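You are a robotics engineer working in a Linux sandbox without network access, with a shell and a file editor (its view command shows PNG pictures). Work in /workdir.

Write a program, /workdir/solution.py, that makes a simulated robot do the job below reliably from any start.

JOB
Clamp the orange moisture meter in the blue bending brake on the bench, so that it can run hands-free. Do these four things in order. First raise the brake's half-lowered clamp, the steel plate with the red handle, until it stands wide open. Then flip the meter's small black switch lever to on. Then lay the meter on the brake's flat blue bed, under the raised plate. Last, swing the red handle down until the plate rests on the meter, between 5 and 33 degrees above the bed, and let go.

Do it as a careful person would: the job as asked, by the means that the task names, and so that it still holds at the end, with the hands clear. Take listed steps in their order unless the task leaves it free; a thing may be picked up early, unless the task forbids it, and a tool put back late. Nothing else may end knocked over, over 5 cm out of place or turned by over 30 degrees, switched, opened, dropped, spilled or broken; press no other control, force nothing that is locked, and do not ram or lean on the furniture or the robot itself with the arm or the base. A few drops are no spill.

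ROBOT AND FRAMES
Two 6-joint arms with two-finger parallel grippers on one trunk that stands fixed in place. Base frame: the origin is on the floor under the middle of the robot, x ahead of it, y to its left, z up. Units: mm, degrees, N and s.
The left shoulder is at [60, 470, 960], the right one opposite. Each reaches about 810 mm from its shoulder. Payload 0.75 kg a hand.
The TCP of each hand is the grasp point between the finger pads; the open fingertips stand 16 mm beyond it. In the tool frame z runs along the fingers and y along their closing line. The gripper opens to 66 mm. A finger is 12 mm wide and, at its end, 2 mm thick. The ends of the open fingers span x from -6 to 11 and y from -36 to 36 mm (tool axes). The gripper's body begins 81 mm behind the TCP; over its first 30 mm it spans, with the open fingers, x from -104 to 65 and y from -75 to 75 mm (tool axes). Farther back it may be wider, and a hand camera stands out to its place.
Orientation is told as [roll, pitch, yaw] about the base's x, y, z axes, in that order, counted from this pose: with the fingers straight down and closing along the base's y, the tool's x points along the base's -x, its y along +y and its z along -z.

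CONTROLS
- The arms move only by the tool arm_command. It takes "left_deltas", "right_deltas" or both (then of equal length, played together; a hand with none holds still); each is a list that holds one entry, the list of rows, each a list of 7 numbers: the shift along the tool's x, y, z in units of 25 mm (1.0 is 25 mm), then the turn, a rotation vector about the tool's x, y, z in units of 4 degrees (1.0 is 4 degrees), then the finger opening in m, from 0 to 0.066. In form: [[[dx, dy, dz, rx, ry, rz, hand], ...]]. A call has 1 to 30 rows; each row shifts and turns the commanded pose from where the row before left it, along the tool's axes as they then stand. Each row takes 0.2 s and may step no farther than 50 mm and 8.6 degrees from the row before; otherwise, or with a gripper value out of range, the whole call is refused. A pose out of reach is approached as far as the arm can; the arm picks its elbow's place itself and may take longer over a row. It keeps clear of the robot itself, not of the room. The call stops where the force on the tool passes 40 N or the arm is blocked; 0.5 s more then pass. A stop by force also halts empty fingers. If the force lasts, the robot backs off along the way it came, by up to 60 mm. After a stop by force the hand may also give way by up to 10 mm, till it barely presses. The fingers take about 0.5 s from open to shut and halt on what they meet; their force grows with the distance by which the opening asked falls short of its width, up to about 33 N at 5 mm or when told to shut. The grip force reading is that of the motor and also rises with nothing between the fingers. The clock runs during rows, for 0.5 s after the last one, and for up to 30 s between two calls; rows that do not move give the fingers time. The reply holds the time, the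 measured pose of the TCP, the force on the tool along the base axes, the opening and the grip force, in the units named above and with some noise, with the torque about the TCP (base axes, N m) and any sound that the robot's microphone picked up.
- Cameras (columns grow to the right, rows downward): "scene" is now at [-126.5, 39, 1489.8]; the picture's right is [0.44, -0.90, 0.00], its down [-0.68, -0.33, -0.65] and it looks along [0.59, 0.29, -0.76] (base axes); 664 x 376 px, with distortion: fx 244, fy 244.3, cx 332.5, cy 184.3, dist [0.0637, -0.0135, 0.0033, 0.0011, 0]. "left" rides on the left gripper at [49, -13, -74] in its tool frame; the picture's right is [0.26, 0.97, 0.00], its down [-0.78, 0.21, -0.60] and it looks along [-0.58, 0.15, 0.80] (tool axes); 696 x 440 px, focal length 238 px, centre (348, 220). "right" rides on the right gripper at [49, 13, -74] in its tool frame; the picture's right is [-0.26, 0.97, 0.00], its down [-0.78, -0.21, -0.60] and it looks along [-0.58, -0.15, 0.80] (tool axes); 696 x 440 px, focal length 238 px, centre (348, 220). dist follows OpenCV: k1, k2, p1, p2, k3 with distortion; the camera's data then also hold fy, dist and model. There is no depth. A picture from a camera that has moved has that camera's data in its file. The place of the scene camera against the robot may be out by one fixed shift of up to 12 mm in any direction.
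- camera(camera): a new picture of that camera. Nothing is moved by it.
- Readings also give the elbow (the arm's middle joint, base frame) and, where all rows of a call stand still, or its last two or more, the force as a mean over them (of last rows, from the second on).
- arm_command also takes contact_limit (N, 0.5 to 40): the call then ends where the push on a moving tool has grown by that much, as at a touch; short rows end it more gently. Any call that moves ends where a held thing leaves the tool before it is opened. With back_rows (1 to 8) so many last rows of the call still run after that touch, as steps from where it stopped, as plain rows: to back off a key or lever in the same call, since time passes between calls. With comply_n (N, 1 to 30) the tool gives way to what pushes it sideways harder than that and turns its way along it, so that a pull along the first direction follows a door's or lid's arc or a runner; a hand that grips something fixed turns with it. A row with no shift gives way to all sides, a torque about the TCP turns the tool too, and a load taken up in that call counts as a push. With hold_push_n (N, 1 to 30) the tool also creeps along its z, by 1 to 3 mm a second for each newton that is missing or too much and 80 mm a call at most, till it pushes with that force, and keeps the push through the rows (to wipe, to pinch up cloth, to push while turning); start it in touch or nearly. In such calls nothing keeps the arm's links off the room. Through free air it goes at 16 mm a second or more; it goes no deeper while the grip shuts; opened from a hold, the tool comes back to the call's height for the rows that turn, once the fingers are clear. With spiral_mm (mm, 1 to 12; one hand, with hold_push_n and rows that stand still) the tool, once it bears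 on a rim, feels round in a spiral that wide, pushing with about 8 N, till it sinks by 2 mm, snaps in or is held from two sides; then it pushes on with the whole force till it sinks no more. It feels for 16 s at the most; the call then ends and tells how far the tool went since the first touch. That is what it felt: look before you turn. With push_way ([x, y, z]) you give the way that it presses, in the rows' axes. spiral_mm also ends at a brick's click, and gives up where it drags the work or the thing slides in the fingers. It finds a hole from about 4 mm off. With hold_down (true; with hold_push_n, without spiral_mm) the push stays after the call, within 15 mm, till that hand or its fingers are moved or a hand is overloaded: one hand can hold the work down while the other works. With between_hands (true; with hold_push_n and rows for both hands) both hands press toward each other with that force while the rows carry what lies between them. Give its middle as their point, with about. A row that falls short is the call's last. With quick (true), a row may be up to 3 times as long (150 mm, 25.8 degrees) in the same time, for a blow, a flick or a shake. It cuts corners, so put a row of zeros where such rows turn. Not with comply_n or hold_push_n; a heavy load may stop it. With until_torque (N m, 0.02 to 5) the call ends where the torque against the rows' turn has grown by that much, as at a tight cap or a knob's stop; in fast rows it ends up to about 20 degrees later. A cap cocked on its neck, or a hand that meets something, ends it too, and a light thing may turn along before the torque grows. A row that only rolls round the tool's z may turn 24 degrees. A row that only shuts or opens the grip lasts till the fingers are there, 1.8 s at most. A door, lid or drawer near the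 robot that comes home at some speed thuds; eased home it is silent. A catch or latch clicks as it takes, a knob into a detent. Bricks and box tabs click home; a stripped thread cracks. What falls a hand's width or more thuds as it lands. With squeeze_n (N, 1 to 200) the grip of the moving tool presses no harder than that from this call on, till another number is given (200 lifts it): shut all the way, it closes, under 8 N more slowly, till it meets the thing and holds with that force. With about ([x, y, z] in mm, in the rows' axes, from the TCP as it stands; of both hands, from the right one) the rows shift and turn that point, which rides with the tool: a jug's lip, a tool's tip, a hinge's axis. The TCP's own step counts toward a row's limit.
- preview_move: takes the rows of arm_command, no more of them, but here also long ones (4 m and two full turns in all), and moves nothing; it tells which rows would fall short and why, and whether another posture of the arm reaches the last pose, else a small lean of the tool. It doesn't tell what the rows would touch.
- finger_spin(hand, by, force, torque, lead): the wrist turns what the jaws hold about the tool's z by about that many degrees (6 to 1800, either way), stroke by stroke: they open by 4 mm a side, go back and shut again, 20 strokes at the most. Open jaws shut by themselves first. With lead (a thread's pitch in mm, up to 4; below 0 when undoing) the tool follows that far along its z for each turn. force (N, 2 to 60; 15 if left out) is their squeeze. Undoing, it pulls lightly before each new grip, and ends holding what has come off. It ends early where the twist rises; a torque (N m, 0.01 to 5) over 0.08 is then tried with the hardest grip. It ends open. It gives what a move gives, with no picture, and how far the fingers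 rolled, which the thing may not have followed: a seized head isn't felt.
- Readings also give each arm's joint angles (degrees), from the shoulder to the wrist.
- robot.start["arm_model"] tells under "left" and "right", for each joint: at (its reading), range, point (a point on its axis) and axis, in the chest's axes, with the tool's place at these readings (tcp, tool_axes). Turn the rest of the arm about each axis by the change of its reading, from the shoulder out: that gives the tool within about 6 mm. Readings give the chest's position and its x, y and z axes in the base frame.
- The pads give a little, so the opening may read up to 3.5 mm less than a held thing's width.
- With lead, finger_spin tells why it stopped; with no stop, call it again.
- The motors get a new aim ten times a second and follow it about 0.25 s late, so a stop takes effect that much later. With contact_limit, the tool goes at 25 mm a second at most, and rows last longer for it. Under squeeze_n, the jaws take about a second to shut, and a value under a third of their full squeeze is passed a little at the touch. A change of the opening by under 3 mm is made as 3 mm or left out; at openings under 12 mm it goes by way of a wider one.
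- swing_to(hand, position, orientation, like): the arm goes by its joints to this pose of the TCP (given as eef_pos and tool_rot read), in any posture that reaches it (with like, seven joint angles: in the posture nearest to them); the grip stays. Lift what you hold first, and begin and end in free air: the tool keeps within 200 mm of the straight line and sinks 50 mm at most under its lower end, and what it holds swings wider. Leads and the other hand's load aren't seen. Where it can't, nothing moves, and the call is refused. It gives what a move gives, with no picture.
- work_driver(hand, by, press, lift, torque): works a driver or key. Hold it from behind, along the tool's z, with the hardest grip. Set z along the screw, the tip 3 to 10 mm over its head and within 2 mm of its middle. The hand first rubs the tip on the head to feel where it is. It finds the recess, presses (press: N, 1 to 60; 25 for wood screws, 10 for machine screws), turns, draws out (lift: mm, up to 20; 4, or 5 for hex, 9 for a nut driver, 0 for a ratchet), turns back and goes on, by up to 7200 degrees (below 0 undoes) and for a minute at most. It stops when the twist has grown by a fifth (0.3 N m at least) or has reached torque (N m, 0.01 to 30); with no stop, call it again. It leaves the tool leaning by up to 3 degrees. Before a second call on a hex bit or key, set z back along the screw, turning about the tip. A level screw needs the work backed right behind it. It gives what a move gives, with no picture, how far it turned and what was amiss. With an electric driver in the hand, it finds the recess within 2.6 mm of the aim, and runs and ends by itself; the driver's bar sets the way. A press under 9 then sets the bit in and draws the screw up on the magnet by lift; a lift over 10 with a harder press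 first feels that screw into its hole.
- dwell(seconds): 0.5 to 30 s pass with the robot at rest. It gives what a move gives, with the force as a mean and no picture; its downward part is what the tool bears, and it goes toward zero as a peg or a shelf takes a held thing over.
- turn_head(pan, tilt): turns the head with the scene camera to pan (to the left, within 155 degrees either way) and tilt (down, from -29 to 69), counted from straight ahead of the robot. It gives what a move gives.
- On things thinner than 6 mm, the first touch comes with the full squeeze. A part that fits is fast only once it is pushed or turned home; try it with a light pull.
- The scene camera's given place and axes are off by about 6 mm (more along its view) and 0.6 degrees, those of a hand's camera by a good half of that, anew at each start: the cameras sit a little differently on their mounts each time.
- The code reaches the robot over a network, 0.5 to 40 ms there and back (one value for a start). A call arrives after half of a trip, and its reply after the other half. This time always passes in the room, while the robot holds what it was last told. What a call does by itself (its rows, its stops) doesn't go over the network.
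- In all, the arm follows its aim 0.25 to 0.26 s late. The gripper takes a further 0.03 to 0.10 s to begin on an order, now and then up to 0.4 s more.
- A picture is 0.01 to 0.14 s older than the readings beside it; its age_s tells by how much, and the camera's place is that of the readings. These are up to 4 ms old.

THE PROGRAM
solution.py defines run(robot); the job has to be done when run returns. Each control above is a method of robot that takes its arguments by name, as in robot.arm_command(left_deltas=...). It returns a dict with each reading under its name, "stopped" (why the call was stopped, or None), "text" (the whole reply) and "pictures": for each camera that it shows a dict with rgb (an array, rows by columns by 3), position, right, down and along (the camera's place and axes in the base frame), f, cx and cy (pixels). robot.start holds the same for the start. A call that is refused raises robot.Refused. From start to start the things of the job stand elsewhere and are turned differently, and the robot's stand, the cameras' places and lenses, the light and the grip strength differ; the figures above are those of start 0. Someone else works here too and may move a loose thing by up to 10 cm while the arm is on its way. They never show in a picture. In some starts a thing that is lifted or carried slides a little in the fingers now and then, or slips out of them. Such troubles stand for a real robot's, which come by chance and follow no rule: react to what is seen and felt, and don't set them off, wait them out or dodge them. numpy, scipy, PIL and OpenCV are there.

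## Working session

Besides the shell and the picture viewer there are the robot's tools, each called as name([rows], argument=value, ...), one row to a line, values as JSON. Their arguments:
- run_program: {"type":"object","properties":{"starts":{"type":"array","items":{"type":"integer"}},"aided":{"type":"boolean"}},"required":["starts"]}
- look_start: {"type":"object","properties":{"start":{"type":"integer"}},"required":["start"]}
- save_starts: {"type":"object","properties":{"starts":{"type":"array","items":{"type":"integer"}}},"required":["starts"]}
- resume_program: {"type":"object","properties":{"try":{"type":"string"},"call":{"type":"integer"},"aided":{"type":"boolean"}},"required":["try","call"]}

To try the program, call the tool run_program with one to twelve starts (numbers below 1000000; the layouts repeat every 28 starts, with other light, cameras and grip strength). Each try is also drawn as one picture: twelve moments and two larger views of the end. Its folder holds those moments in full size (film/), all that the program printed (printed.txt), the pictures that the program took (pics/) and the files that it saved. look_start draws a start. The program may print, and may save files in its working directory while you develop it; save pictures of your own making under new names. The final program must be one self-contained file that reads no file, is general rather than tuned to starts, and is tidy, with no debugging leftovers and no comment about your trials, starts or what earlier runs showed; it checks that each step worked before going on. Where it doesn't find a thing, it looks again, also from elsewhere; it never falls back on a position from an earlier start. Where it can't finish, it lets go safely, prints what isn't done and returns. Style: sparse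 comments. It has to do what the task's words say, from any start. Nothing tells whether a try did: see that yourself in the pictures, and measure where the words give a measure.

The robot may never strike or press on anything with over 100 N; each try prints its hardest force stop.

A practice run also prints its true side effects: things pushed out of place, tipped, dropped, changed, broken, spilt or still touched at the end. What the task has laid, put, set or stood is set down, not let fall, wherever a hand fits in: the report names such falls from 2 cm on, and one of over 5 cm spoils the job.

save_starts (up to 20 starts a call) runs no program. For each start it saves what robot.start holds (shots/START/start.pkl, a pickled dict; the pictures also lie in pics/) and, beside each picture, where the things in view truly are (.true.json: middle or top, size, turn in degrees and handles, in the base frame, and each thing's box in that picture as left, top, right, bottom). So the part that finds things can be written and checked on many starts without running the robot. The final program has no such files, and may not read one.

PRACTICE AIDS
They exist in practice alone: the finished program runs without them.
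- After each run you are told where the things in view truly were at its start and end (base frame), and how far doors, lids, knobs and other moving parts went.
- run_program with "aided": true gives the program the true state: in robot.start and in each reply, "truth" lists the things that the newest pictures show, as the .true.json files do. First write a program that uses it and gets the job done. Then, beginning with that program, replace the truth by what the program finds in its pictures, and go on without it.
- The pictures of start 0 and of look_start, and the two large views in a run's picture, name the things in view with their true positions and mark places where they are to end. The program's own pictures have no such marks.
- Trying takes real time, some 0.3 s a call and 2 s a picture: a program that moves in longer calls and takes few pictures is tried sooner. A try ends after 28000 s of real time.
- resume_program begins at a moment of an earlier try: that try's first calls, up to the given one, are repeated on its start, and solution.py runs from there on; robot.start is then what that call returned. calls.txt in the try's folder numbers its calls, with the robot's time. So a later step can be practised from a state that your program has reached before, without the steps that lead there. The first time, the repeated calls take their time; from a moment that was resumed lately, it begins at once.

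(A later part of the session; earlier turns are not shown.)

```bash
cd /workdir; cat src/a_geo.py src/b_kin.py src/c_arm.py
```

```text
"""Clamp the moisture meter in the bending brake.

Lengths are in mm and angles in degrees; a pose is a 4x4 matrix in the base frame.
The brake's frame lies on the bench top under the middle of the clamp's hinge: x along the
hinge, y toward the wall. The meter's frame lies under the middle of its case: y toward the pins.
"""
import collections
import itertools

import cv2
import numpy as np
from scipy.sparse.csgraph import dijkstra
from scipy.spatial.transform import Rotation

SIDES = ("left", "right")
DOWN = np.diag([-1.0, 1.0, -1.0])
UP = np.array([0.0, 0.0, 1.0])
OPEN = 66.0

BENCH_Z = 860.0
BENCH_CORNER = (-270.7, -296.0)
BED_Z = 100.0
GAUGE_PINS = np.array([(-50.0, -60.0, 104.0), (50.0, -60.0, 104.0)])
HINGE_Z = 121.0
CLAMP_OPEN = 85.0
BAR = np.array([0.0, -85.0, 59.0])
BAR_HALF, BAR_RADIUS = 94.5, 7.5
DISPLAY_Z = 28.8


class Trouble(Exception):
    """A step can't be done or didn't work."""


# ---------------------------------------------------------------- geometry

def unit(v):
    v = np.asarray(v, float)
    return v / np.linalg.norm(v, axis=-1, keepdims=True)


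def wrap(angle):
    return (angle + 180.0) % 360.0 - 180.0


def pose(position=(0, 0, 0), axes=np.eye(3)):
    position, axes = np.asarray(position, float), np.asarray(axes, float)
    T = np.zeros(np.broadcast_shapes(position.shape[:-1], axes.shape[:-2]) + (4, 4))
    T[..., :3, :3], T[..., :3, 3], T[..., 3, 3] = axes, position, 1.0
    return T


def turn(axis, angle):
    """Rotation matrices about axis 0, 1 or 2."""
    angle = np.radians(np.asarray(angle, float))
    i, j = (axis + 1) % 3, (axis + 2) % 3
    R = np.zeros(angle.shape + (3, 3))
    R[..., axis, axis] = 1.0
    R[..., i, i] = R[..., j, j] = np.cos(angle)
    R[..., j, i] = np.sin(angle)
    R[..., i, j] = -np.sin(angle)
    return R


def from_vector(v):
    return Rotation.from_rotvec(v, degrees=True).as_matrix()


def to_vector(R):
    return Rotation.from_matrix(R).as_rotvec(degrees=True)


def inverse(T):
    return np.linalg.inv(T)


def apply(T, points):
    return np.asarray(points, float) @ np.swapaxes(T[..., :3, :3], -1, -2) + (
        T[..., None, :3, 3] if T.ndim > 2 else T[:3, 3])


def shifted(T, by):
    return pose(by) @ T


def yaw_of(T):
    return float(np.degrees(np.arctan2(T[1, 0], T[0, 0])))


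def flat_pose(x, y, z, yaw):
    return pose([x, y, z], turn(2, yaw))


def gap(A, B):
    """Distance and angle between two poses."""
    return np.linalg.norm(A[:3, 3] - B[:3, 3]), np.linalg.norm(to_vector(A[:3, :3].T @ B[:3, :3]))


def line(A, B, step=8.0):
    """Poses along the straight way from A to B, both included."""
    distance, angle = gap(A, B)
    t = np.linspace(0, 1, int(max(distance, 3 * angle) / step) + 2)[:, None]
    axes = A[:3, :3] @ from_vector(t * to_vector(A[:3, :3].T @ B[:3, :3]))
    return pose(A[:3, 3] + t * (B[:3, 3] - A[:3, 3]), axes)


def clamp_frame(angle):
    return pose([0, 0, HINGE_Z], turn(0, -np.asarray(angle, float)))


class Boxes:
    """A set of boxes, each given by a pose and its x, y and z spans in that pose."""

    def __init__(self, items):
        self.items = list(items)
        spans = np.array([s for _, s in self.items], float).reshape(-1, 3, 2)
        self.frames = np.array([T for T, _ in self.items]) @ pose(spans.mean(2))
        self.half = np.diff(spans)[..., 0] / 2

    def __add__(self, other):
        return Boxes(self.items + other.items)

    def moved(self, T):
        return Boxes((T @ F, spans) for F, spans in self.items)

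    def distance(self, points):
        flat = points.reshape(-1, 3).astype(np.float32)
        best = np.full(len(flat), np.inf, np.float32)
        for F, half in zip(inverse(self.frames).astype(np.float32), self.half.astype(np.float32)):
            d = np.abs(F[:3, :3] @ flat.T + F[:3, 3:]) - half[:, None]
            best = np.minimum(best, np.sqrt((np.maximum(d, 0) ** 2).sum(0)) + np.minimum(d.max(0), 0))
        return best.reshape(points.shape[:-1])

    def hides(self, eye, points):
        hidden = np.zeros(len(points), bool)
        for F, half in zip(inverse(self.frames), self.half - 0.4):
            start = apply(F, eye)
            way = apply(F, points) - start + 1e-9
            a, b = (-half - start) / way, (half - start) / way
            enter, leave = np.minimum(a, b).max(1), np.maximum(a, b).min(1)
            hidden |= (enter < leave) & (enter < 1) & (leave > 0)
        return hidden


def boxes(spans, T=np.eye(4)):
    return Boxes((T, s) for s in spans)


BRAKE_BODY = boxes([(-130, 130, -133, 13, 4, 100), (-130, 130, -197, -137.5, 89, 100),
                    (-130, -111.5, -14, 14, 100, 133), (111.5, 130, -14, 14, 100, 133),
                    (-155, -135, -147, -115.5, 4, 84), (135, 155, -147, -115.5, 4, 84),
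                    (-169.3, 169.3, -154, 50, 0, 4)])
CLAMP_PLATE = boxes([(-105, 105, -130, -73, -18, -7), (-103, -85, -94, 0, -7, 7.5), (85, 103, -94, 0, -7, 7.5)])
CLAMP_HANDLE = boxes([(-102, 102, -92.5, -77.5, 51.5, 66.5), (-102, -87, -92.5, -77.5, 7, 52), (87, 102, -92.5, -77.5, 7, 52)])
SURROUNDINGS = boxes([(-272, 1200, -297, 545, -200, 0), (-245, -202, 84, 176, 0, 640), (-252, 1200, 123, 140, 0, 700),
                      (-165, 1200, -20, 125, 408, 570), (135, 190, -295, -110, 90, 140), (-120, 1200, 140, 545, 0, 600)])
ROBOT_STAND = boxes([(-400, 160, -620, 620, 700, 890), (-400, -80, -200, 200, 890, 1700)])
METER_SOLID = boxes([(-28, 28, -65, 65, 0, 28), (-8, 8, -43, -12, 28, 57)])


# ---------------------------------------------------------------- arm model

HAND_SPHERES = 25
FINGERTIPS = [0, 1, 2, 6, 7, 8]


def hand_spheres(side, opening):
    """Centres and radii, in the tool frame, of spheres that cover the hand."""
    mirror = 1 if side == "right" else -1
    finger = [(-1, 1, 12, 4.5), (6, 1, 12, 4.5), (1, 3, 0, 8), (-1, 7, -17, 14), (-4, 13, -40, 21), (-5, 14, -62, 25)]
    balls = [(x, way * (opening / 2 + y), z, r) for way in (-1, 1) for x, y, z, r in finger]
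    balls += [(x, y, -96, 26) for x in (-20, 10) for y in (-50, -17, 17, 50)]
    balls += [(52, 13 * mirror, -80, 20), (-78, 0, -119, 40), (-42, 0, -128, 27), (0, 0, -135, 40), (0, 0, -168, 40)]
    balls = np.array(balls, float)
    return balls[:, :3], balls[:, 3]


class Kinematics:
    """One arm: base turn, shoulder, elbow and a spherical wrist that is kept bent one way."""

    def __init__(self, start, side):
        model = start["arm_model"][side]
        points = np.array(model["point"]) + start["chest position"]
        upper = points[3] - points[1]
        self.side = side
        self.mirror = np.sign(model["axis"][0][2])
        self.shoulder = points[1]
        self.upper = np.linalg.norm(upper)
        self.fore = np.linalg.norm(points[5] - points[3])
        self.hand = np.linalg.norm(np.array(model["tcp"]) - model["point"][5])
        self.crank = np.degrees(np.arctan2((upper @ turn(2, self.mirror * model["at"][0]))[0], upper[2])) - model["at"][1]
        self.low, self.high = (np.delete(model["range"], 2, 0) + [6, -6]).T
        self.low[2], self.low[4] = 20.0, 14.0

    def links(self, q):
        """Elbow, wrist and tool pose at joint angles q (..., 6)."""
        q = np.moveaxis(np.asarray(q, float), -1, 0)
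        base = turn(2, self.mirror * q[0])
        elbow = self.shoulder + self.upper * (base @ turn(1, q[1] + self.crank))[..., 2]
        fore = base @ turn(1, q[1] + q[2])
        wrist = elbow + self.fore * fore[..., 2]
        axes = fore @ turn(2, self.mirror * q[3]) @ turn(1, q[4]) @ turn(2, self.mirror * q[5])
        return elbow, wrist, pose(wrist + self.hand * axes[..., 2], axes)

    def tool(self, q):
        return self.links(q)[2]

    def solve(self, T):
        """Joint angles for tool poses T, and the least room they leave to a joint limit or to full stretch."""
        w = T[..., :3, 3] - self.hand * T[..., :3, 2] - self.shoulder
        reach = np.linalg.norm(w, axis=-1)
        heading = np.degrees(np.arctan2(w[..., 1], w[..., 0]))
        bend = np.arccos(np.clip((reach ** 2 - self.upper ** 2 - self.fore ** 2) / (2 * self.upper * self.fore), -1, 0.99))
        lean = np.degrees(np.arccos(w[..., 2] / reach)
                          - np.arctan2(self.fore * np.sin(bend), self.upper + self.fore * np.cos(bend)))
        bend = np.degrees(bend)
        W = np.swapaxes(turn(2, heading) @ turn(1, lean + bend), -1, -2) @ T[..., :3, :3]
        wrist = np.degrees([np.arctan2(W[..., 1, 2], W[..., 0, 2]), np.arccos(np.clip(W[..., 2, 2], -1, 1)),
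                            np.arctan2(W[..., 2, 1], -W[..., 2, 0])])
        q = np.stack([self.mirror * heading, lean - self.crank, bend + self.crank,
                      self.mirror * wrist[0], wrist[1], self.mirror * wrist[2]], -1)
        room = np.minimum(q - self.low, self.high - q)
        room[..., 2] = np.minimum(self.high[2] - q[..., 2], 0.6 * (self.upper + self.fore - 1 - reach))
        return q, room.min(-1)

    def spheres(self, q, opening):
        elbow, wrist, T = self.links(q)
        centres, radii = hand_spheres(self.side, opening)
        links = [wrist + t * (elbow - wrist) for t in np.linspace(0, 1, 8)]
        links += [elbow + t * (self.shoulder - elbow) for t in (0.2, 0.4, 0.6)]
        return (np.concatenate([apply(T, centres), np.stack(links, -2)], -2),
                np.r_[radii, 45, 45, 45, 38, 38, 42, 55, 62, 55, 40, 40])


# ---------------------------------------------------------------- motion

MM_PER_DEGREE = np.array([9.0, 10.0, 8.0, 3.5, 4.0, 2.0])
# Where each joint comes to rest against its aim, after turning backward and forward, and how that grows with reach.
JOINT_LAG = np.array([[0.18, 2.1, 0.55, -0.2, 0.35, 0.2], [-0.12, -0.1, -0.3, -0.55, -0.05, -0.15]])
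LAG_PER_MM = np.array([[0, 0.45, -0.2, 0, 0, 0], [0, 0.14, -0.13, 0, 0, 0]]) / 100
LAG_SHARED = np.array([0.5, 0.3, 0.4, 0.8, 0.8, 0.8])


def route(start, goal, scale, limits, clearance, margin):
    """Shortest path through a random road map that keeps its distance. scale turns states into mm."""
    ends = clearance(np.array([start, goal]))
    rng = np.random.default_rng(0)

    def leg(a, b):
        return np.linspace(a, b, int(np.linalg.norm((b - a) * scale) / 10) + 2)

    def free(states, margin):
        away = np.linalg.norm((states[:, None] - [start, goal]) * scale, axis=2)
        return clearance(states) >= np.minimum(margin, (ends - 3 + 0.12 * away).min(1))

    if free(leg(start, goal), margin).all():
        return leg(start, goal)
    size = 40 + 0.1 * np.linalg.norm((goal - start) * scale)
    for count, spread, margin in ((200, size, margin), (400, 1.7 * size, margin), (700, 2.4 * size, 0.6 * margin)):
        nodes = start + rng.random((count, 1)) * (goal - start) + rng.normal(size=(count, len(scale))) * spread / scale
        nodes = np.clip(nodes, *limits)
        nodes = np.vstack([start, goal, nodes[free(nodes, margin + 2)]])
        cost = np.linalg.norm((nodes[:, None] - nodes) * scale, axis=2) ** 1.2
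        checked = set()
        for _ in range(200):
            before = dijkstra(cost, indices=1, return_predecessors=True)[1]
            if before[0] < 0:
                break
            chain = [0]
            while chain[-1] != 1:
                chain.append(before[chain[-1]])
            legs = list(zip(chain, chain[1:]))
            for a, b in legs:
                if (a, b) not in checked:
                    if not free(leg(nodes[a], nodes[b]), margin).all():
                        cost[a, b] = cost[b, a] = 0
                        break
                    checked.add((a, b))
            else:
                return np.vstack([leg(nodes[a], nodes[b]) for a, b in legs])
    return None


class Arm:
    """Moves one arm along joint paths, making up for the friction and sag of its joints."""

    def __init__(self, rig, side):
        self.rig, self.side = rig, side
        self.kin = Kinematics(rig.state, side)
        self.aim = self.q
        self.learnt = np.zeros((2, 6))
        self.forward = np.ones(6, bool)
        self.grip = OPEN
        self.shift, self.twist = np.zeros(3), np.eye(3)

    def reading(self, name):
        return self.rig.state[f"{self.side}_{name}"]

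    @property
    def q(self):
        return np.delete(self.reading("joint angles"), 2)

    @property
    def read_pose(self):
        axes = Rotation.from_euler("xyz", self.reading("tool_rot"), degrees=True).as_matrix() @ DOWN
        return pose(self.reading("eef_pos"), axes)

    @property
    def pose(self):
        """The tool's pose as corrected by the last look through its camera."""
        T = self.read_pose
        return pose(T[:3, 3] + self.shift, self.twist @ T[:3, :3])

    def solve(self, T):
        return self.kin.solve(pose(T[..., :3, 3] - self.shift, self.twist.T @ T[..., :3, :3]))

    def spheres(self, q, opening):
        centres, radii = self.kin.spheres(q, opening)
        tcp = self.kin.tool(q)[..., None, :3, 3]
        centres[..., :HAND_SPHERES, :] = tcp + (centres[..., :HAND_SPHERES, :] - tcp) @ self.twist.T
        return centres + self.shift, radii

    def lag(self, q):
        reach = np.linalg.norm((self.kin.links(q)[1] - self.kin.shoulder)[:2])
        lag = JOINT_LAG + LAG_PER_MM * (max(reach, 200) - 450) + self.learnt
        return np.maximum(lag[0], lag[1]), lag[1]

    def send(self, aims, rest=0):
        """Command these joint angles, a row each; tells why the arm stopped short, if it did."""
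        poses = self.kin.tool(np.vstack([self.aim, *aims]))
        rows = []
        for step in inverse(poses[:-1]) @ poses[1:]:
            distance, angle = gap(np.eye(4), step)
            parts = line(np.eye(4), step, 24.0) if distance > 48 or angle > 8.2 else [np.eye(4), step]
            for a, b in zip(parts, parts[1:]):
                d = inverse(a) @ b
                rows.append([*d[:3, 3] / 25, *to_vector(d[:3, :3]) / 4])
        rows = [[*map(float, row), self.grip / 1000] for row in rows + [[0] * 6] * rest]
        for i in range(0, len(rows), 30):
            reply = self.rig.call("arm_command", **{f"{self.side}_deltas": [rows[i:i + 30]]})
            stop = reply["stopped"] or next((key for key in reply if "out of reach" in key), None)
            if stop:
                for arm in self.rig.arms.values() if reply["stopped"] else [self]:
                    arm.aim = arm.q
                return stop
        self.aim = np.vstack([self.aim, *aims])[-1]
        return None

    def follow(self, path, pace, free=True, start=None):
        """Run along a joint path by `pace` mm a row. Only a run through free air teaches the lag."""
        before = self.q
        path = np.vstack([before if start is None else start, path])
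        run = np.r_[0, np.cumsum(np.linalg.norm(np.diff(path, axis=0) * MM_PER_DEGREE, axis=1))]
        stations = np.linspace(0, run[-1], int(run[-1] / pace) + 2)
        path = np.stack([np.interp(stations, run, joint) for joint in path.T], 1)
        self.learnt *= np.exp(-run[-1] / 600)
        aims, extreme = [], path[0]
        for q in path[1:]:
            moves = (np.abs(q - extreme) * MM_PER_DEGREE > 0.7) | ((q > extreme) == self.forward)
            self.forward = np.where(moves, q > extreme, self.forward)
            extreme = np.where(moves, q, extreme)
            aims.append(q - np.where(~self.forward, *self.lag(q)))
        stop = self.send(aims, rest=int(free))
        if free and not stop:
            share = np.where([~self.forward, self.forward], 1.0, LAG_SHARED * (np.abs(self.q - before) > 0.35))
            self.learnt = np.clip(self.learnt + share * np.clip(self.q - path[-1], -1, 1), -1.5, 1.5)
        return stop

    def trace(self, poses, pace, free=True, start=None):
        """Run along tool poses."""
        path, room = self.solve(poses)
        if room.min() < -5.5 or np.abs(np.diff(np.vstack([self.q, path]), axis=0)).max() > 40:
            raise Trouble(f"the {self.side} arm can't reach")
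        return self.follow(path, pace, free, None if start is None else self.solve(start)[0])

    def straight(self, goal, pace=14.0, within=np.inf):
        """Move the tool straight through free air, and trim till it is `within` so many mm of the goal.

        At long reach the joints' friction alone can set off the force stop, so it goes on while it gains ground.
        """
        trims = 0
        for _ in range(14):
            before = gap(self.pose, goal)[0]
            stop = self.trace(line(self.pose, goal)[1:], pace)
            trims += not stop
            if gap(self.pose, goal)[0] > before - 2 if stop else trims > 2 or max(gap(self.pose, goal)) < within:
                break
        return stop

    def press(self, goal, pace):
        """Move the tool straight toward a pose where it may meet something."""
        return self.trace(line(self.pose, goal)[1:], pace, free=False)

    def relax(self, share=1.0):
        """Take the push out of the joints."""
        most, least = self.lag(self.q)
        slack = np.clip(self.q - self.aim, 0.8 * least + 0.2 * most, 0.2 * least + 0.8 * most)
        self.send([self.aim + share * (self.q - slack - self.aim)])

        self.grip = opening
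        self.send([], rest=5)
        return self.reading("opening")


class Rig:
    """The robot with its latest readings."""

    def __init__(self, robot):
        self.robot, self.state, self.heard = robot, dict(robot.start), ""
        self.arms = {side: Arm(self, side) for side in SIDES}

    def call(self, name, **arguments):
        try:
            reply = getattr(self.robot, name)(**arguments)
        except self.robot.Refused as refusal:
            raise Trouble(f"{name} was refused ({refusal})") from refusal
        self.state.update(reply)
        self.heard += str(reply.get("heard", ""))
        return reply

    def picture(self, camera):
        return self.call("camera", camera=camera)["pictures"][camera]
```

```bash
cd /workdir; cat src/d_see.py src/e_find.py
```

```text
# ---------------------------------------------------------------- pictures

SHAPE_SLACK = 0.3


class View:
    """A picture with its camera, and the colour maps that edges are sought in."""

    def __init__(self, picture):
        u, _, vt = np.linalg.svd(np.array([picture["right"], picture["down"], picture["along"]], float).T)
        self.camera = pose(picture["position"], u @ vt)
        self.focus = np.array([picture["f"], picture.get("fy", picture["f"])])
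        self.centre = np.array([picture["cx"], picture["cy"]])
        self.dist = np.array(picture.get("dist", np.zeros(5)), float)
        self.rgb = cv2.GaussianBlur(np.asarray(picture["rgb"], np.float32), (0, 0), 0.7)
        self.size = np.array(self.rgb.shape[1::-1])
        self.blocked = np.zeros(self.rgb.shape[:2], np.uint8)
        r, g, b = np.moveaxis(np.log(self.rgb + 12), 2, 0)
        root = np.sqrt(self.rgb + 4)
        self.maps = {"any": np.dstack([g, 2 * (b - r)]) / 0.25,
                     "light": g / 0.25,
                     "blue": (b - r) / 0.25,
                     "red": (r - g - np.abs(g - b)) / 0.2,
                     "orange": (root[..., 0] - root[..., 1]) / 0.6}

    def project(self, points):
        """Pixels of points given in the camera's frame."""
        xy = points[..., :2] / np.maximum(points[..., 2:], 1.0)
        x, y = np.moveaxis(np.clip(xy, -1.9, 1.9), -1, 0)
        k1, k2, p1, p2, k3 = self.dist
        r2 = x * x + y * y
        radial = 1 + r2 * (k1 + r2 * (k2 + r2 * k3))
        bent = [x * radial + 2 * p1 * x * y + p2 * (r2 + 2 * x * x), y * radial + p1 * (r2 + 2 * y * y) + 2 * p2 * x * y]
        return np.stack(bent, -1) * self.focus + self.centre

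    def on_plane(self, pixels, height):
        """Where the rays through these pixels meet a level plane."""
        K = np.array([[self.focus[0], 0, self.centre[0]], [0, self.focus[1], self.centre[1]], [0, 0, 1]])
        xy = cv2.undistortPoints(np.asarray(pixels, float).reshape(-1, 1, 2), K, self.dist)[:, 0]
        rays = np.c_[xy, np.ones(len(xy))] @ self.camera[:3, :3].T
        return self.camera[:3, 3] + rays * (height - self.camera[2, 3]) / np.minimum(rays[:, 2:], -1e-3)

    def shows(self, pixels):
        inside = ((pixels > 4) & (pixels < self.size - 5)).all(-1)
        x, y = np.moveaxis(np.clip(pixels, 0, self.size - 1).astype(int), -1, 0)
        return inside & (self.blocked[y, x] == 0)

    def sample(self, image, pixels):
        flat = pixels.reshape(-1, pixels.shape[-2], 2).astype(np.float32)
        out = cv2.remap(image, flat, None, cv2.INTER_LINEAR, borderMode=cv2.BORDER_REPLICATE)
        return out.reshape(pixels.shape[:-1] + (-1,))

    def edges(self, kind, pixels, normals, reach, keep=5):
        """Offsets along the normals, and strengths, of the clearest steps down in a colour map."""
        offsets = np.arange(-reach - 1.5, reach + 1.6, 0.5)
        spots = pixels[:, None] + offsets[:, None] * normals[:, None]
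        colour = self.sample(self.maps[kind], spots)
        step = colour[:, :-4] - colour[:, 4:]
        step = np.linalg.norm(step, axis=2) if kind == "any" else step[..., 0]
        a, b, c = step[:, :-2], step[:, 1:-1], step[:, 2:]
        offsets = offsets[3:-3] + 0.25 * (c - a) / np.maximum(2 * b - a - c, 1e-6)
        strength = np.where((b >= a) & (b > c) & (b > 0.2) & self.shows(spots[:, 3:-3]), np.tanh(b), 0)
        best = np.argsort(-strength, axis=1)[:, :keep]
        return np.take_along_axis(np.clip(offsets, -99, 99), best, 1), np.take_along_axis(strength, best, 1)


# An outline gives, for an eye in its own frame, points with their tangent steps and outward directions.

def segment(a, b, outward, step):
    a, b = np.asarray(a, float), np.asarray(b, float)
    count = max(1, int(np.linalg.norm(b - a) / step))
    points = a + (np.arange(count)[:, None] + 0.5) / count * (b - a)
    return np.stack(np.broadcast_arrays(points, (b - a) / count, outward), 1)


def box_edges(solid, step):
    parts = []
    for F, half in zip(solid.frames, solid.half):
        for axis, s, t in itertools.product(range(3), (-1, 1), (-1, 1)):
            side, along = np.roll([0, s, t], axis), np.roll([1, 0, 0], axis)
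            parts.append(segment(*apply(F, [(side - along) * half, (side + along) * half]), F[:3, :3] @ side, step))
    return np.concatenate(parts)


def frame_edges(x, y0, y1, z, step):
    corners = np.array([(-x, y0, z), (x, y0, z), (x, y1, z), (-x, y1, z)], float)
    return np.concatenate([segment(a, b, unit(np.cross(UP, b - a)), step)
                           for a, b in zip(corners, np.roll(corners, -1, 0))])


def sharp(edges):
    return lambda eye: edges


def rounded(edges, radius):
    """The silhouette of tubes round these edges; of only their outer quarter, where they have an outside."""
    centre, step, outward = np.moveaxis(edges, 1, 0)
    tangent = unit(step)

    def outline(eye):
        toward = eye - centre
        toward -= tangent * (toward * tangent).sum(1, keepdims=True)
        lean = np.minimum(radius / np.linalg.norm(toward, axis=1, keepdims=True), 1)
        normals = [lean * unit(toward) + way * np.sqrt(1 - lean ** 2) * np.cross(tangent, unit(toward)) for way in (-1, 1)]
        return np.concatenate([np.stack([centre + radius * n, step, n], 1)[(n * outward).min(1) >= 0] for n in normals])
    return outline


class Fit:
    """Finds the values at which the outlines of some things lie on a picture's edges.

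    things maps a name to (outline, colour map) pairs. arrange(values) gives the camera's pose and
    each thing's pose; solids maps names to the boxes that hide what lies behind them.
    """

    def __init__(self, view, things, solids, arrange, start, spread, reach=30, guesses=150):
        self.view, self.things, self.solids, self.arrange = view, things, solids, arrange
        self.start, self.spread = np.array(start, float), np.array(spread, float)
        self.values = self.start.copy()
        rng = np.random.default_rng(0)
        rounds = ((reach, guesses, 1.0, (reach / 5, reach / 8, 3, 2, 1.5)), (reach / 3, guesses // 5, 0.25, (3, 2, 1.5, 1.2)),
                  (4, 1, 0, (1.5, 1.2, 1.0)), (3, 1, 0, (1.0, 1.0)))
        for reach, count, scatter, blurs in rounds:
            trials = rng.normal(size=(max(count, 1), len(self.spread))) * scatter
            trials[0] = 0
            self.refine(reach, trials, blurs)

    def gather(self, reach):
        view = self.view
        camera, poses = self.arrange(self.values)
        nudged = [self.arrange(self.values + 0.01 * d) for d in np.diag(self.spread)]
        solid = [item for name, boxes in self.solids.items() for item in boxes.moved(poses[name]).items]
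        found = []
        for name, outlines in self.things.items():
            T = inverse(camera) @ poses[name]
            for outline, kind in outlines:
                point, step, outward = np.moveaxis(outline(inverse(T)[:3, 3]), 1, 0)
                seen = view.shows(view.project(apply(T, point))) & (apply(T, point)[:, 2] > 25)
                if solid:
                    seen &= ~Boxes(solid).hides(camera[:3, 3], apply(poses[name], point))
                if not seen.any():
                    continue
                point, step, outward = point[seen], step[seen], outward[seen]
                pixel = view.project(apply(T, point))
                along = view.project(apply(T, point + step)) - pixel
                normal = unit(along[:, ::-1] * [1, -1] + 1e-9)
                normal *= np.sign(((view.project(apply(T, point + outward)) - pixel) * normal).sum(1) + 1e-9)[:, None]
                slope = [((view.project(apply(inverse(c) @ p[name], point)) - pixel) * normal).sum(1) * 100 for c, p in nudged]
                weight = np.minimum(np.linalg.norm(along, axis=1) / 4, 1.5)
                slack = np.hypot(1, SHAPE_SLACK * view.focus[0] / apply(T, point)[:, 2:])
                offsets, strengths = view.edges(kind, pixel, normal, reach)
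                found.append((np.full(len(point), name), pixel, weight, np.transpose(slope) / slack, offsets / slack, strengths))
        return [np.concatenate(column) for column in zip(*found)]

    def refine(self, reach, trials, blurs):
        self.seen, self.matched = dict.fromkeys(self.things, 0.0), dict.fromkeys(self.things, 0.0)
        self.score, self.doubt = 0.0, self.spread
        found = self.gather(reach)
        if not found:
            return
        names, self.pixels, weight, slope, offsets, strengths = found
        gone = (self.values - self.start) / self.spread
        for blur in (*blurs, blurs[-1]):
            likely = strengths * np.exp(-0.5 * ((offsets - (trials @ slope.T)[..., None]) / blur) ** 2)
            target, match = offsets[np.arange(len(offsets)), likely.argmax(2)], likely.max(2) * weight
            score = 0.4 * match.sum(1) - 0.5 * ((trials + gone) ** 2).sum(1)
            pull = match[..., None] * slope / blur ** 2
            information = np.swapaxes(pull, 1, 2) @ slope + np.eye(len(gone))
            trials = np.linalg.solve(information, ((pull * target[..., None]).sum(1) - gone)[..., None])[..., 0]
        best = score.argmax()
        self.values = self.values + trials[best] * self.spread
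        self.score = score[best]
        self.doubt = np.sqrt(np.diag(np.linalg.inv(information[best]))) * self.spread
        for name in self.things:
            self.seen[name], self.matched[name] = weight[names == name].sum(), match[best, names == name].sum()

    def share(self, name):
        return self.matched[name] / max(self.seen[name], 1e-6)

    def clear(self, name, length=40.0, share=0.5):
        return self.seen[name] > length and self.share(name) > share


# ---------------------------------------------------------------- shapes

FINGER = np.array([(8.6, 33.2, 16.0), (-1.3, 33.0, 16.0), (-20.0, 37.7, -40.0), (17.4, 49.4, -25.0)])


def finger_corners(opening):
    """Each finger's two tip corners, then a point on its inner edge and one on its outer ridge."""
    return [(FINGER + [0, (opening - OPEN) / 2, 0]) * [1, way, 1] for way in (-1, 1)]


def finger_outline():
    return sharp(np.concatenate([
        part for a, b, c, d in finger_corners(OPEN)
        for part in (segment(a, b, UP, 2), segment(b, c, [-1, 0, 0], 3), segment(a, d, [0, np.sign(a[1]), 0.5], 2))]))


def handle_outline(step):
    x, (_, y, z) = BAR_HALF, BAR
    tubes = [((15 - x, y, z), (x - 15, y, z)), ((-x, y, 14), (-x, y, z - 14)), ((x, y, 14), (x, y, z - 14))]
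    return rounded(np.concatenate([segment(a, b, np.zeros(3), step) for a, b in tubes]), BAR_RADIUS)


OUTLINES = {
    "bench": [(sharp(segment((*BENCH_CORNER, 0), (150, BENCH_CORNER[1], 0), [0, -1, 0], 5)), "any"),
              (sharp(segment((*BENCH_CORNER, 0), (BENCH_CORNER[0], 60, 0), [-1, 0, 0], 5)), "any")],
    "brake": [(sharp(box_edges(BRAKE_BODY, 5)), "any")],
    "clamp": [(sharp(box_edges(CLAMP_PLATE, 6)), "any"), (handle_outline(3), "red")],
    "meter": [(rounded(box_edges(boxes([(-20.4, 20.4, -57.8, 57.8, 7.4, 20.2)]), 2.5), 7.45), "orange")],
    "display": [(sharp(frame_edges(24.0, 15.6, 45.3, DISPLAY_Z, 2)), "orange")]}
SOLIDS = {"brake": BRAKE_BODY + Boxes(SURROUNDINGS.items[1:]),
          "clamp": CLAMP_PLATE + Boxes((T, np.add(spans, [2.3, -2.3] * 3)) for T, spans in CLAMP_HANDLE.items),
          "meter": boxes([(-23, 23, -60, 60, 0, 27)])}


# ---------------------------------------------------------------- searching

def colour_at(view, image, points):
    """A map's values at points of the room, and which of these the picture shows."""
    local = apply(inverse(view.camera), points.reshape(-1, 3)).reshape(points.shape)
    pixels = view.project(local)
    return view.sample(image, pixels)[..., 0], view.shows(pixels) & (local[..., 2] > 25)


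def search_brake(view):
    """The place and clamp angle at which the bed looks bluest and the handle reddest."""
    blue, red = (np.clip(view.maps[kind] / 2, 0, 1) for kind in ("blue", "red"))
    bed = np.array([(x, y, BED_Z) for x in (-118, -60, 0, 60, 118) for y in (-187, -150, -115)], float)
    beside = np.array([(x, -212, BED_Z) for x in (-110, -55, 0, 55, 110)] + [(x, -175, BED_Z) for x in (-150, 150)], float)
    bar = BAR + np.outer(np.linspace(-80, 80, 5), [1, 0, 0])
    x, y, yaw = np.mgrid[330:900:8, -250:520:8, -24:25:8].reshape(3, -1)
    places = pose(np.c_[x, y, np.full(len(x), BENCH_Z)], turn(2, yaw))

    def mean(image, points):
        chunks = [np.prod(colour_at(view, image, apply(part, points)), 0).mean(1)
                  for part in np.array_split(places, len(places) // 20000 + 1)]
        return np.concatenate(chunks)

    score = mean(blue, bed) - 0.7 * mean(blue, beside)
    keep = np.argsort(-score)[:400]
    places, score = places[keep], score[keep]
    angles = np.arange(0.0, 86.0, 5.0)
    total = score + 0.4 * np.array([mean(cv2.dilate(red, np.ones((3, 3))), apply(clamp_frame(a), bar)) for a in angles])
    i, j = np.unravel_index(total.argmax(), total.shape)
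    return places[j], angles[i], total[i, j]


def search_meter(view, brake, count=3):
    """The likeliest poses of an orange case with a grey display on the bench or on the bed."""
    root = np.sqrt(view.rgb + 4)
    orange = np.clip(np.minimum(root[..., 0] - root[..., 1], 2 * (root[..., 1] - root[..., 2])), 0, 3.5)
    cell = 3.0
    y, x = np.mgrid[-380:140:cell, -360:330:cell]
    v, u = np.mgrid[-30:31, -30:31] * cell
    walls = SOLIDS["brake"].moved(brake)
    found = []
    for level, allowed in ((0.0, (x > -290) & (y > -315) & ((np.abs(x) > 140) | (y < -150))),
                           (BED_Z, (np.abs(x) < 145) & (y > -215) & (y < -20))):
        points = apply(brake, np.dstack([x, y, np.full(x.shape, level + 24)]))
        colour, seen = colour_at(view, orange, points)
        seen = (seen & ~walls.hides(view.camera[:3, 3], points.reshape(-1, 3)).reshape(x.shape)).astype(np.float32)

        def mean(mask):
            mask = mask.astype(np.float32) / mask.sum()
            share = cv2.filter2D(seen, -1, mask)
            return cv2.filter2D(colour * seen, -1, mask) / np.maximum(share, 1e-3), share

        for yaw in range(-180, 180, 8):
            across, along, _ = np.moveaxis(np.dstack([u, v, 0 * u]) @ turn(2, yaw), 2, 0)
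            inside = (np.abs(across) < 26) & (np.abs(along) < 63)
            around = (np.abs(across) < 46) & (np.abs(along) < 83) & ((np.abs(across) > 33) | (np.abs(along) > 70))
            (case, shown), (rim, _) = mean(inside & (np.abs(along - 30) > 17)), mean(around)
            display, display_shown = mean((np.abs(across) < 20) & (np.abs(along - 30) < 11))
            score = (case - rim + 0.3 * (case - display) * display_shown) * np.minimum(shown / 0.8, 1) * allowed
            i = np.unravel_index(score.argmax(), score.shape)
            found.append((score[i], brake @ flat_pose(x[i], y[i], level, yaw)))
    best = []
    for score, T in sorted(found, key=lambda item: -item[0]):
        if score > 0.45 and all(gap(T, other)[0] > 25 or gap(T, other)[1] > 40 for other in best):
            best.append(T)
    return best[:count]


def shows_digits(view, meter):
    """Whether the display is lit; None where the view doesn't tell."""
    y, x = np.mgrid[22:40, -18:19]
    points = apply(meter, np.dstack([x, y, np.full(x.shape, DISPLAY_Z)]))
    light, seen = colour_at(view, view.maps["light"], points)
    seen &= ~boxes([(-11, 11, -46, -9, 28, 61)], meter).hides(view.camera[:3, 3], points.reshape(-1, 3)).reshape(x.shape)
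    top, bottom = view.project(apply(inverse(view.camera), points[[0, -1], 18]))
    if seen.mean() < 0.35 or np.linalg.norm(top - bottom) < 14:
        return None
    ink = cv2.morphologyEx(light, cv2.MORPH_BLACKHAT, np.ones((7, 7)))[seen]
    glare = np.percentile(colour_at(view, view.rgb[..., 1], points)[0][seen], 95) > 230
    return True if np.percentile(ink, 85) > 0.7 else False if np.percentile(ink, 95) < 0.3 and not glare else None


def nudged(T, values):
    """A pose shifted by three values and turned by three more about its own origin."""
    return pose(T[:3, 3] + values[:3], from_vector(values[3:6]) @ T[:3, :3])


def nudge_about(pivot, values):
    return nudged(pose(pivot), values) @ pose(-pivot)


def slid(T, values):
    return pose(T[:3, 3] + values[:3], turn(2, values[3]) @ T[:3, :3])
```

```bash
cd /workdir; cat src/f_sight.py; cat dev/log.py; cat dev/build.py; cat dev/s.sh; ls runs
```

```text
# How far the meter may shift (mm) and turn (degrees) between two looks.
LYING_SPREAD = np.array([4, 4, 0.3, 0.1, 0.1, 3])
HELD_SPREAD = np.array([1.5, 4, 3, 4, 1, 1.5])


class Sight:
    """What is known of the brake and the meter. The brake, once found, anchors all cameras."""

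    def __init__(self, rig):
        self.rig = rig
        self.brake = self.angle = self.meter = None
        self.lit = False
        self.looked_from = {}
        self.scene_error = np.zeros(6)
        self.mounts = {}

    def places(self, angle, meter):
        places = {"bench": self.brake, "brake": self.brake, "clamp": self.brake @ clamp_frame(angle)}
        return places if meter is None else {**places, "meter": meter, "display": meter}

    def calibrate(self, arm, picture):
        """Find how a hand's camera sits on its mount from the open fingers in its picture."""
        view = View(picture)
        given = inverse(arm.read_pose) @ view.camera
        fit = Fit(view, {"fingers": [(finger_outline(), "any")]}, {},
                  lambda v: (nudged(given, v), {"fingers": np.eye(4)}), np.zeros(6), [3.5] * 3 + [0.3] * 3, 40, 400)
        if fit.share("fingers") > self.mounts.get(arm.side, (0, None))[0]:
            self.mounts[arm.side] = fit.share("fingers"), nudged(given, fit.values)

    def hand_view(self, arm):
        picture = self.rig.picture(arm.side)
        if self.mounts[arm.side][0] < 0.8 and arm.reading("opening") > OPEN - 1:
            self.calibrate(arm, picture)
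        view, mount = View(picture), self.mounts[arm.side][1]
        view.camera = arm.pose @ mount
        for corners in finger_corners(arm.reading("opening")):
            a, b, c, d = view.project(apply(inverse(mount), corners))
            wedge = [d + 900 * unit(d - a) - [0, 200], d, a, b, b + 900 * unit(c - b), [a[0] + 2000 * np.sign(d[0] - a[0]), 900]]
            cv2.fillPoly(view.blocked, [np.int32(wedge)], 1)
        view.blocked = cv2.dilate(view.blocked, np.ones((7, 7)))
        self.block_arms(view, [other for other in self.rig.arms.values() if other is not arm])
        return view

    def scene_view(self):
        view = View(self.rig.picture("scene"))
        view.camera = nudged(view.camera, self.scene_error)
        self.block_arms(view, self.rig.arms.values())
        return view

    @staticmethod
    def block_arms(view, arms):
        for arm in arms:
            centres, radii = arm.spheres(arm.q, arm.reading("opening"))
            centres = apply(inverse(view.camera), centres)
            for centre, radius in zip(centres, radii):
                if centre[2] > radius + 10 and np.abs(centre[:2]).max() < 1.9 * centre[2]:
                    size = view.focus[0] * radius / centre[2]
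                    cv2.circle(view.blocked, tuple(map(int, view.project(centre))), int(size), 1, -1)

    def find_brake(self, view):
        guess, angle, score = search_brake(view)
        fit = Fit(view, {name: OUTLINES[name] for name in ("brake", "clamp")}, {name: SOLIDS[name] for name in ("brake", "clamp")},
                  lambda v: (shifted(view.camera, [0, 0, v[5]]), {"brake": slid(guess, v), "clamp": slid(guess, v) @ clamp_frame(v[4])}),
                  [0, 0, 0, 0, angle, 0], [10, 10, 3, 4, 5, 7], 14)
        if score < 0.5 or min(fit.share("brake"), fit.share("clamp")) < 0.45:
            return False
        self.brake, self.angle = slid(guess, fit.values), fit.values[4]
        self.scene_error[2] += fit.values[5]
        view.camera = shifted(view.camera, [0, 0, fit.values[5]])
        return True

    def match(self, view, pivot, camera_spread, angle, meter, meter_spread, held=False, reach=30, guesses=200):
        """Fit the camera's error about a pivot, the clamp's angle (a guess and its spread) and the meter's pose at once."""
        centre = apply(inverse(meter), pivot) if held else np.zeros(3)

        def arrange(v):
            error = nudge_about(pivot, v)
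            moved = None if meter is None else meter @ nudge_about(centre, v[7:])
            return error @ view.camera, self.places(v[6], error @ moved if held else moved)

        names = self.places(0, meter)
        fit = Fit(view, {name: OUTLINES[name] for name in names}, {name: SOLIDS[name] for name in names if name in SOLIDS},
                  arrange, np.r_[np.zeros(6), angle[0], np.zeros(6)],
                  np.r_[np.repeat(camera_spread, 3), angle[1], meter_spread], reach, guesses)
        fit.camera, places = arrange(fit.values)
        fit.angle, fit.meter = fit.values[6], places.get("meter")
        fit.anchored = fit.clear("brake") or fit.clear("bench")
        fit.clamp_clear = fit.clear("brake", share=0.42) and fit.clear("clamp", share=0.45)
        fit.meter_clear = meter is not None and fit.clear("meter", 12, 0.4) and fit.clear("display", 5, 0.5)
        fit.meter_gone = meter is not None and fit.seen["meter"] > 20 and fit.share("meter") < 0.25
        return fit

    def search(self, view, camera_spread=(1, 0.2)):
        """The best fit among the places where a view seems to show the meter, or None."""
        fits = [self.match(view, view.camera[:3, 3], camera_spread, (self.angle, 0.5), guess, (5, 5, 0.3, 0.1, 0.1, 6),
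                           reach=16, guesses=100) for guess in search_meter(view, self.brake)]
        return max((fit for fit in fits if fit.meter_clear), default=None,
                   key=lambda fit: (fit.matched["meter"] + fit.matched["display"]) * fit.share("display"))

    def on_bed(self, meter):
        return meter[..., 2, 3] - self.brake[2, 3] > BED_Z / 2

    def lay_flat(self, meter):
        """A lying meter's pose, put level on the bed or the bench."""
        return flat_pose(*meter[:2, 3], self.brake[2, 3] + BED_Z * self.on_bed(meter), yaw_of(meter))

    def beneath(self, meter):
        """Where a lifted meter would lie if it were lowered straight down."""
        x, y, z = apply(inverse(self.brake), meter[:3, 3])
        over_bed = z > BED_Z / 2 and BRAKE_BODY.distance(np.array([x, y, BED_Z])) < 3
        return flat_pose(*meter[:2, 3], self.brake[2, 3] + BED_Z * over_bed, yaw_of(meter))

    def survey(self):
        """Update the clamp and the meter from the scene camera's picture."""
        view = self.scene_view()

        def match(angle):
            return self.match(view, view.camera[:3, 3], (3, 0.5), (angle, 3), self.meter, (3, 3, 0.3, 0.1, 0.1, 3), reach=12)

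        fit = match(self.angle)
        if fit.seen["clamp"] > 40 and not fit.clear("clamp"):
            fit = max([fit, *map(match, range(4, 86, 9))], key=lambda fit: fit.score)
        if fit.clear("brake"):
            view.camera = fit.camera
        if fit.clear("clamp"):
            self.angle = fit.angle
        fit = self.search(view) or fit
        if fit.meter_clear:
            self.meter = self.lay_flat(fit.meter)
        return fit

    def doubt(self, arm):
        """How far, in mm and degrees, a hand may be from where it is taken to be."""
        travel = np.linalg.norm((arm.q - self.looked_from.get(arm.side, 1e3)) * MM_PER_DEGREE)
        return np.array([min(2 + 0.02 * travel, 10), min(0.7 + 0.005 * travel, 2.5)])

    def correct(self, arm, camera):
        tool = camera @ inverse(self.mounts[arm.side][1])
        arm.shift, arm.twist = tool[:3, 3] - arm.read_pose[:3, 3], tool[:3, :3] @ arm.read_pose[:3, :3].T
        self.looked_from[arm.side] = arm.q

    def look_at_clamp(self, arm, angle_spread):
        """Correct an arm's pose and the clamp's angle from its camera's picture."""
        view, spread, tcp = self.hand_view(arm), self.doubt(arm), arm.pose[:3, 3]
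        fits = []
        for jolt in np.random.default_rng(0).normal(size=(6, 6)) * np.repeat(0.7 * spread, 3):
            fits.append(self.match(view, tcp, spread, (self.angle, angle_spread), self.meter, LYING_SPREAD, reach=36, guesses=300))
            fit = max(fits, key=lambda fit: fit.score)
            if fit.clear("brake") and fit.clear("clamp"):
                break
            view.camera = nudge_about(tcp, jolt) @ fit.camera
        if fit.clamp_clear:
            self.correct(arm, fit.camera)
            self.angle = fit.angle
        return fit

    def look(self, arm, held=None):
        """Correct an arm's pose and the meter's from its camera's picture. held is the meter's pose in the hand."""
        view, spread, tcp = self.hand_view(arm), self.doubt(arm), arm.pose[:3, 3]
        meter, freedom = (self.meter, LYING_SPREAD) if held is None else (arm.pose @ held, HELD_SPREAD)
        for wider in (1, 2.2):
            fit = self.match(view, tcp, spread * min(wider, 1.6), (self.angle, 0.3), meter, freedom * wider,
                             held is not None, 30 * wider, int(200 * wider ** 2))
            if fit.meter_clear:
                break
        if held is None and not fit.meter_clear:
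            if fit.anchored:
                view.camera, spread = fit.camera, (1.5, 0.4)
            fit = self.search(view, spread) or fit
        if fit.anchored or (fit.meter_clear and held is None):
            self.correct(arm, fit.camera)
        fit.lit = None
        if fit.meter_clear:
            meter = arm.pose @ self.mounts[arm.side][1] @ inverse(fit.camera) @ fit.meter
            self.meter = meter if held is not None else self.lay_flat(meter)
            view.camera = fit.camera
            fit.lit = shows_digits(view, fit.meter)
            self.lit = self.lit if fit.lit is None else fit.lit
        return fit
import pickle,traceback,time
from PIL import Image,ImageDraw
np.set_printoptions(precision=1,suppress=True,linewidth=190)
LOG=[];LOOKS=[];LOGF=open('dbg.txt','w')
def dbg(*a): print(len(LOG),*a,file=LOGF,flush=True)
_call=Rig.call
def call(self,name,**kw):
    r=_call(self,name,**kw);LOG.append((name,kw,{k:v for k,v in r.items() if k!='pictures'}))
    if name=='arm_command':
        s='left' if 'left_deltas' in kw else 'right';arm=self.arms[s]
        extra=[f'{k}={v}' for k,v in r.items() if not k.startswith(('left_','right_','chest','head','left joints','right joints','stops so')) and k not in('time_s','text','stopped','truth','pictures','taken')]
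        dbg(' ',s[0],'n',len(kw[s+'_deltas'][0]),'t',r['time_s'],'at',arm.pose[:3,3],'F',np.array(r[s+'_force']).round().astype(int),'o',r[s+'_opening'],(r['stopped'] or '')[:90],*extra)
    return r
Rig.call=call
def overlay(view,px,name):
    a=(255*(view.rgb/255)**.75).astype('uint8');a[(view.blocked>0)&(a[...,2]<220),2]+=25;im=Image.fromarray(a);im=im.resize((im.width*2,im.height*2),Image.BICUBIC);d=ImageDraw.Draw(im)
    for p in (px+.5)*2: d.rectangle([*(p-.6),*(p+.6)],fill='lime')
    im.save(f'fit_{len(LOG):03d}_{name}.jpg',quality=85)
def true_of(name):
    for t in (LOG[-1][2].get('truth') or []):
        if t['name']==name: return t
def desc(T,B): L=inverse(B)@T;return '(%.1f,%.1f,%.1f|%.1f)'%(*L[:3,3],yaw_of(L))
def truth_text():
    m,w,c=(true_of(n) for n in('moisture meter','moisture meter power switch','flashing brake clamp'));o=''
    if c: dbg.piv=np.array(c['pivot'])-[0,0,121];o+=' TRUE a%.1f'%c['now']
    if m and hasattr(dbg,'piv'): o+=' TRUE '+desc(flat_pose(*m['centre'][:2],m['foot_top_z'][0],m['yaw'])@pose([0,-6.5,0]),pose(dbg.piv))+' tilt%s'%m['tilt']
    if w: o+=' TRUE sw%.0f'%(w['now']-25)
    return o
_look=Sight.look
def look(self,arm,held=None,*a,**k):
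    t=time.process_time();f=_look(self,arm,held,*a,**k);v=f.view
    overlay(v,getattr(f,'pixels',np.zeros((0,2))),arm.side)
    LOOKS.append((len(LOG),arm.side,f.camera,f.meter,f.meter_clear,self.brake,self.angle,np.packbits(v.blocked>0),true_of('moisture meter power switch')))
    rel='' if self.meter is None else inverse(self.meter)@arm.pose
    dbg('LOOK',arm.side[0],'held' if held is not None else '',f.values[:6],' '.join('%s %d/%.2f'%(n[:2],f.seen[n],f.share(n)) for n in f.seen),'a%.1f'%self.angle,'' if self.meter is None else desc(self.meter,self.brake)+' tcp '+str(rel[:3,3])+' t%.0f'%np.degrees(np.arcsin(rel[1,2])),'' if f.meter_clear else 'NOMETER','' if f.lit is None else 'ON' if f.lit else 'off',truth_text());return f
Sight.look=look
_lc=Sight.look_at_clamp
def look_at_clamp(self,arm,*a):
    f=_lc(self,arm,*a);v=f.view
    overlay(v,getattr(f,'pixels',np.zeros((0,2))),arm.side)
    LOOKS.append((len(LOG),arm.side,f.camera,f.meter,f.meter_clear,self.brake,self.angle,np.packbits(v.blocked>0),true_of('moisture meter power switch')))
    dbg('CLOOK',arm.side[0],f.values[:6],' '.join('%s %d/%.2f'%(n[:2],f.seen[n],f.share(n)) for n in f.seen),'a%.1f'%self.angle,'' if f.clamp_clear else 'NOCLAMP',truth_text());return f
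Sight.look_at_clamp=look_at_clamp
_survey=Sight.survey
def survey(self):
    r=_survey(self);overlay(r.view,r.pixels,'scene');dbg('SURVEY',r.meter_clear,' '.join('%s %d/%.2f'%(n[:2],r.seen[n],r.share(n)) for n in r.seen),'a%.1f'%self.angle,'' if self.meter is None else desc(self.meter,self.brake),truth_text() if LOG else '');return r
Sight.survey=survey
def traced(name):
    fn=getattr(Job,name)
    def w(self,*a,**k):
        dbg('==',name,*[x.side if isinstance(x,Arm) else (desc(x,self.sight.brake) if x[2,3]>500 else 'g%.0f t%.0f c%+d'%(x[1,3],np.degrees(np.arcsin(x[1,2])),np.sign(x[1,0]))) if isinstance(x,np.ndarray) else x for x in a if not callable(x)])
        try: return fn(self,*a,**k)
        except Exception as e: dbg('!!',name,repr(e));raise
    setattr(Job,name,w)
for n in('swing','carry','flip','take','set_down','stroke','let_go','find_meter','lower_clamp'): traced(n)
_run=run
def run(robot):
    try: _run(robot)
    finally: pickle.dump(LOG,open('log.pkl','wb'));pickle.dump(LOOKS,open('looks.pkl','wb'))
import sys,glob
src=''.join(open(f).read() for f in sorted(glob.glob('/workdir/src/[a-z]_*.py')))
for f in sys.argv[1:]: src+='\n\n'+open(f).read()
open('/workdir/solution.py','w').write(src)
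#!/bin/bash
# usage: s.sh RUNDIR [from] [to]  : compact log
awk -v a=${2:-0} -v b=${3:-9999} '$1>=a && $1<=b' /workdir/runs/$1/dbg.txt | sed -e 's/stopped in row/STOP/; s/(.* hand): the force on the tool passed its limit at/F/; s/(the readings are.*//; s/ lever None//; s/TRUE a85.0 //; s/ TRUE sw/ sw/; s/cl 0\/0.00 //; s/  */ /g' | cut -c1-230
002_start1
004_start0
005_start0
006_start0
007_start0
007_start3
007_start7
008_start0
009_start1
009_start2
009_start3
009_start8
009_start9
010_start13
010_start22
010_start26
010_start6
010_start7
010_start9
011_start32
011_start33
011_start38
011_start39
011_start40
011_start42
012_start15
012_start16
012_start18
012_start21
012_start24
012_start42
013_start21
014_start21
015_start21
016_start21
017_start17
017_start19
017_start20
017_start21
017_start23
017_start25
017_start27
017_start42
```

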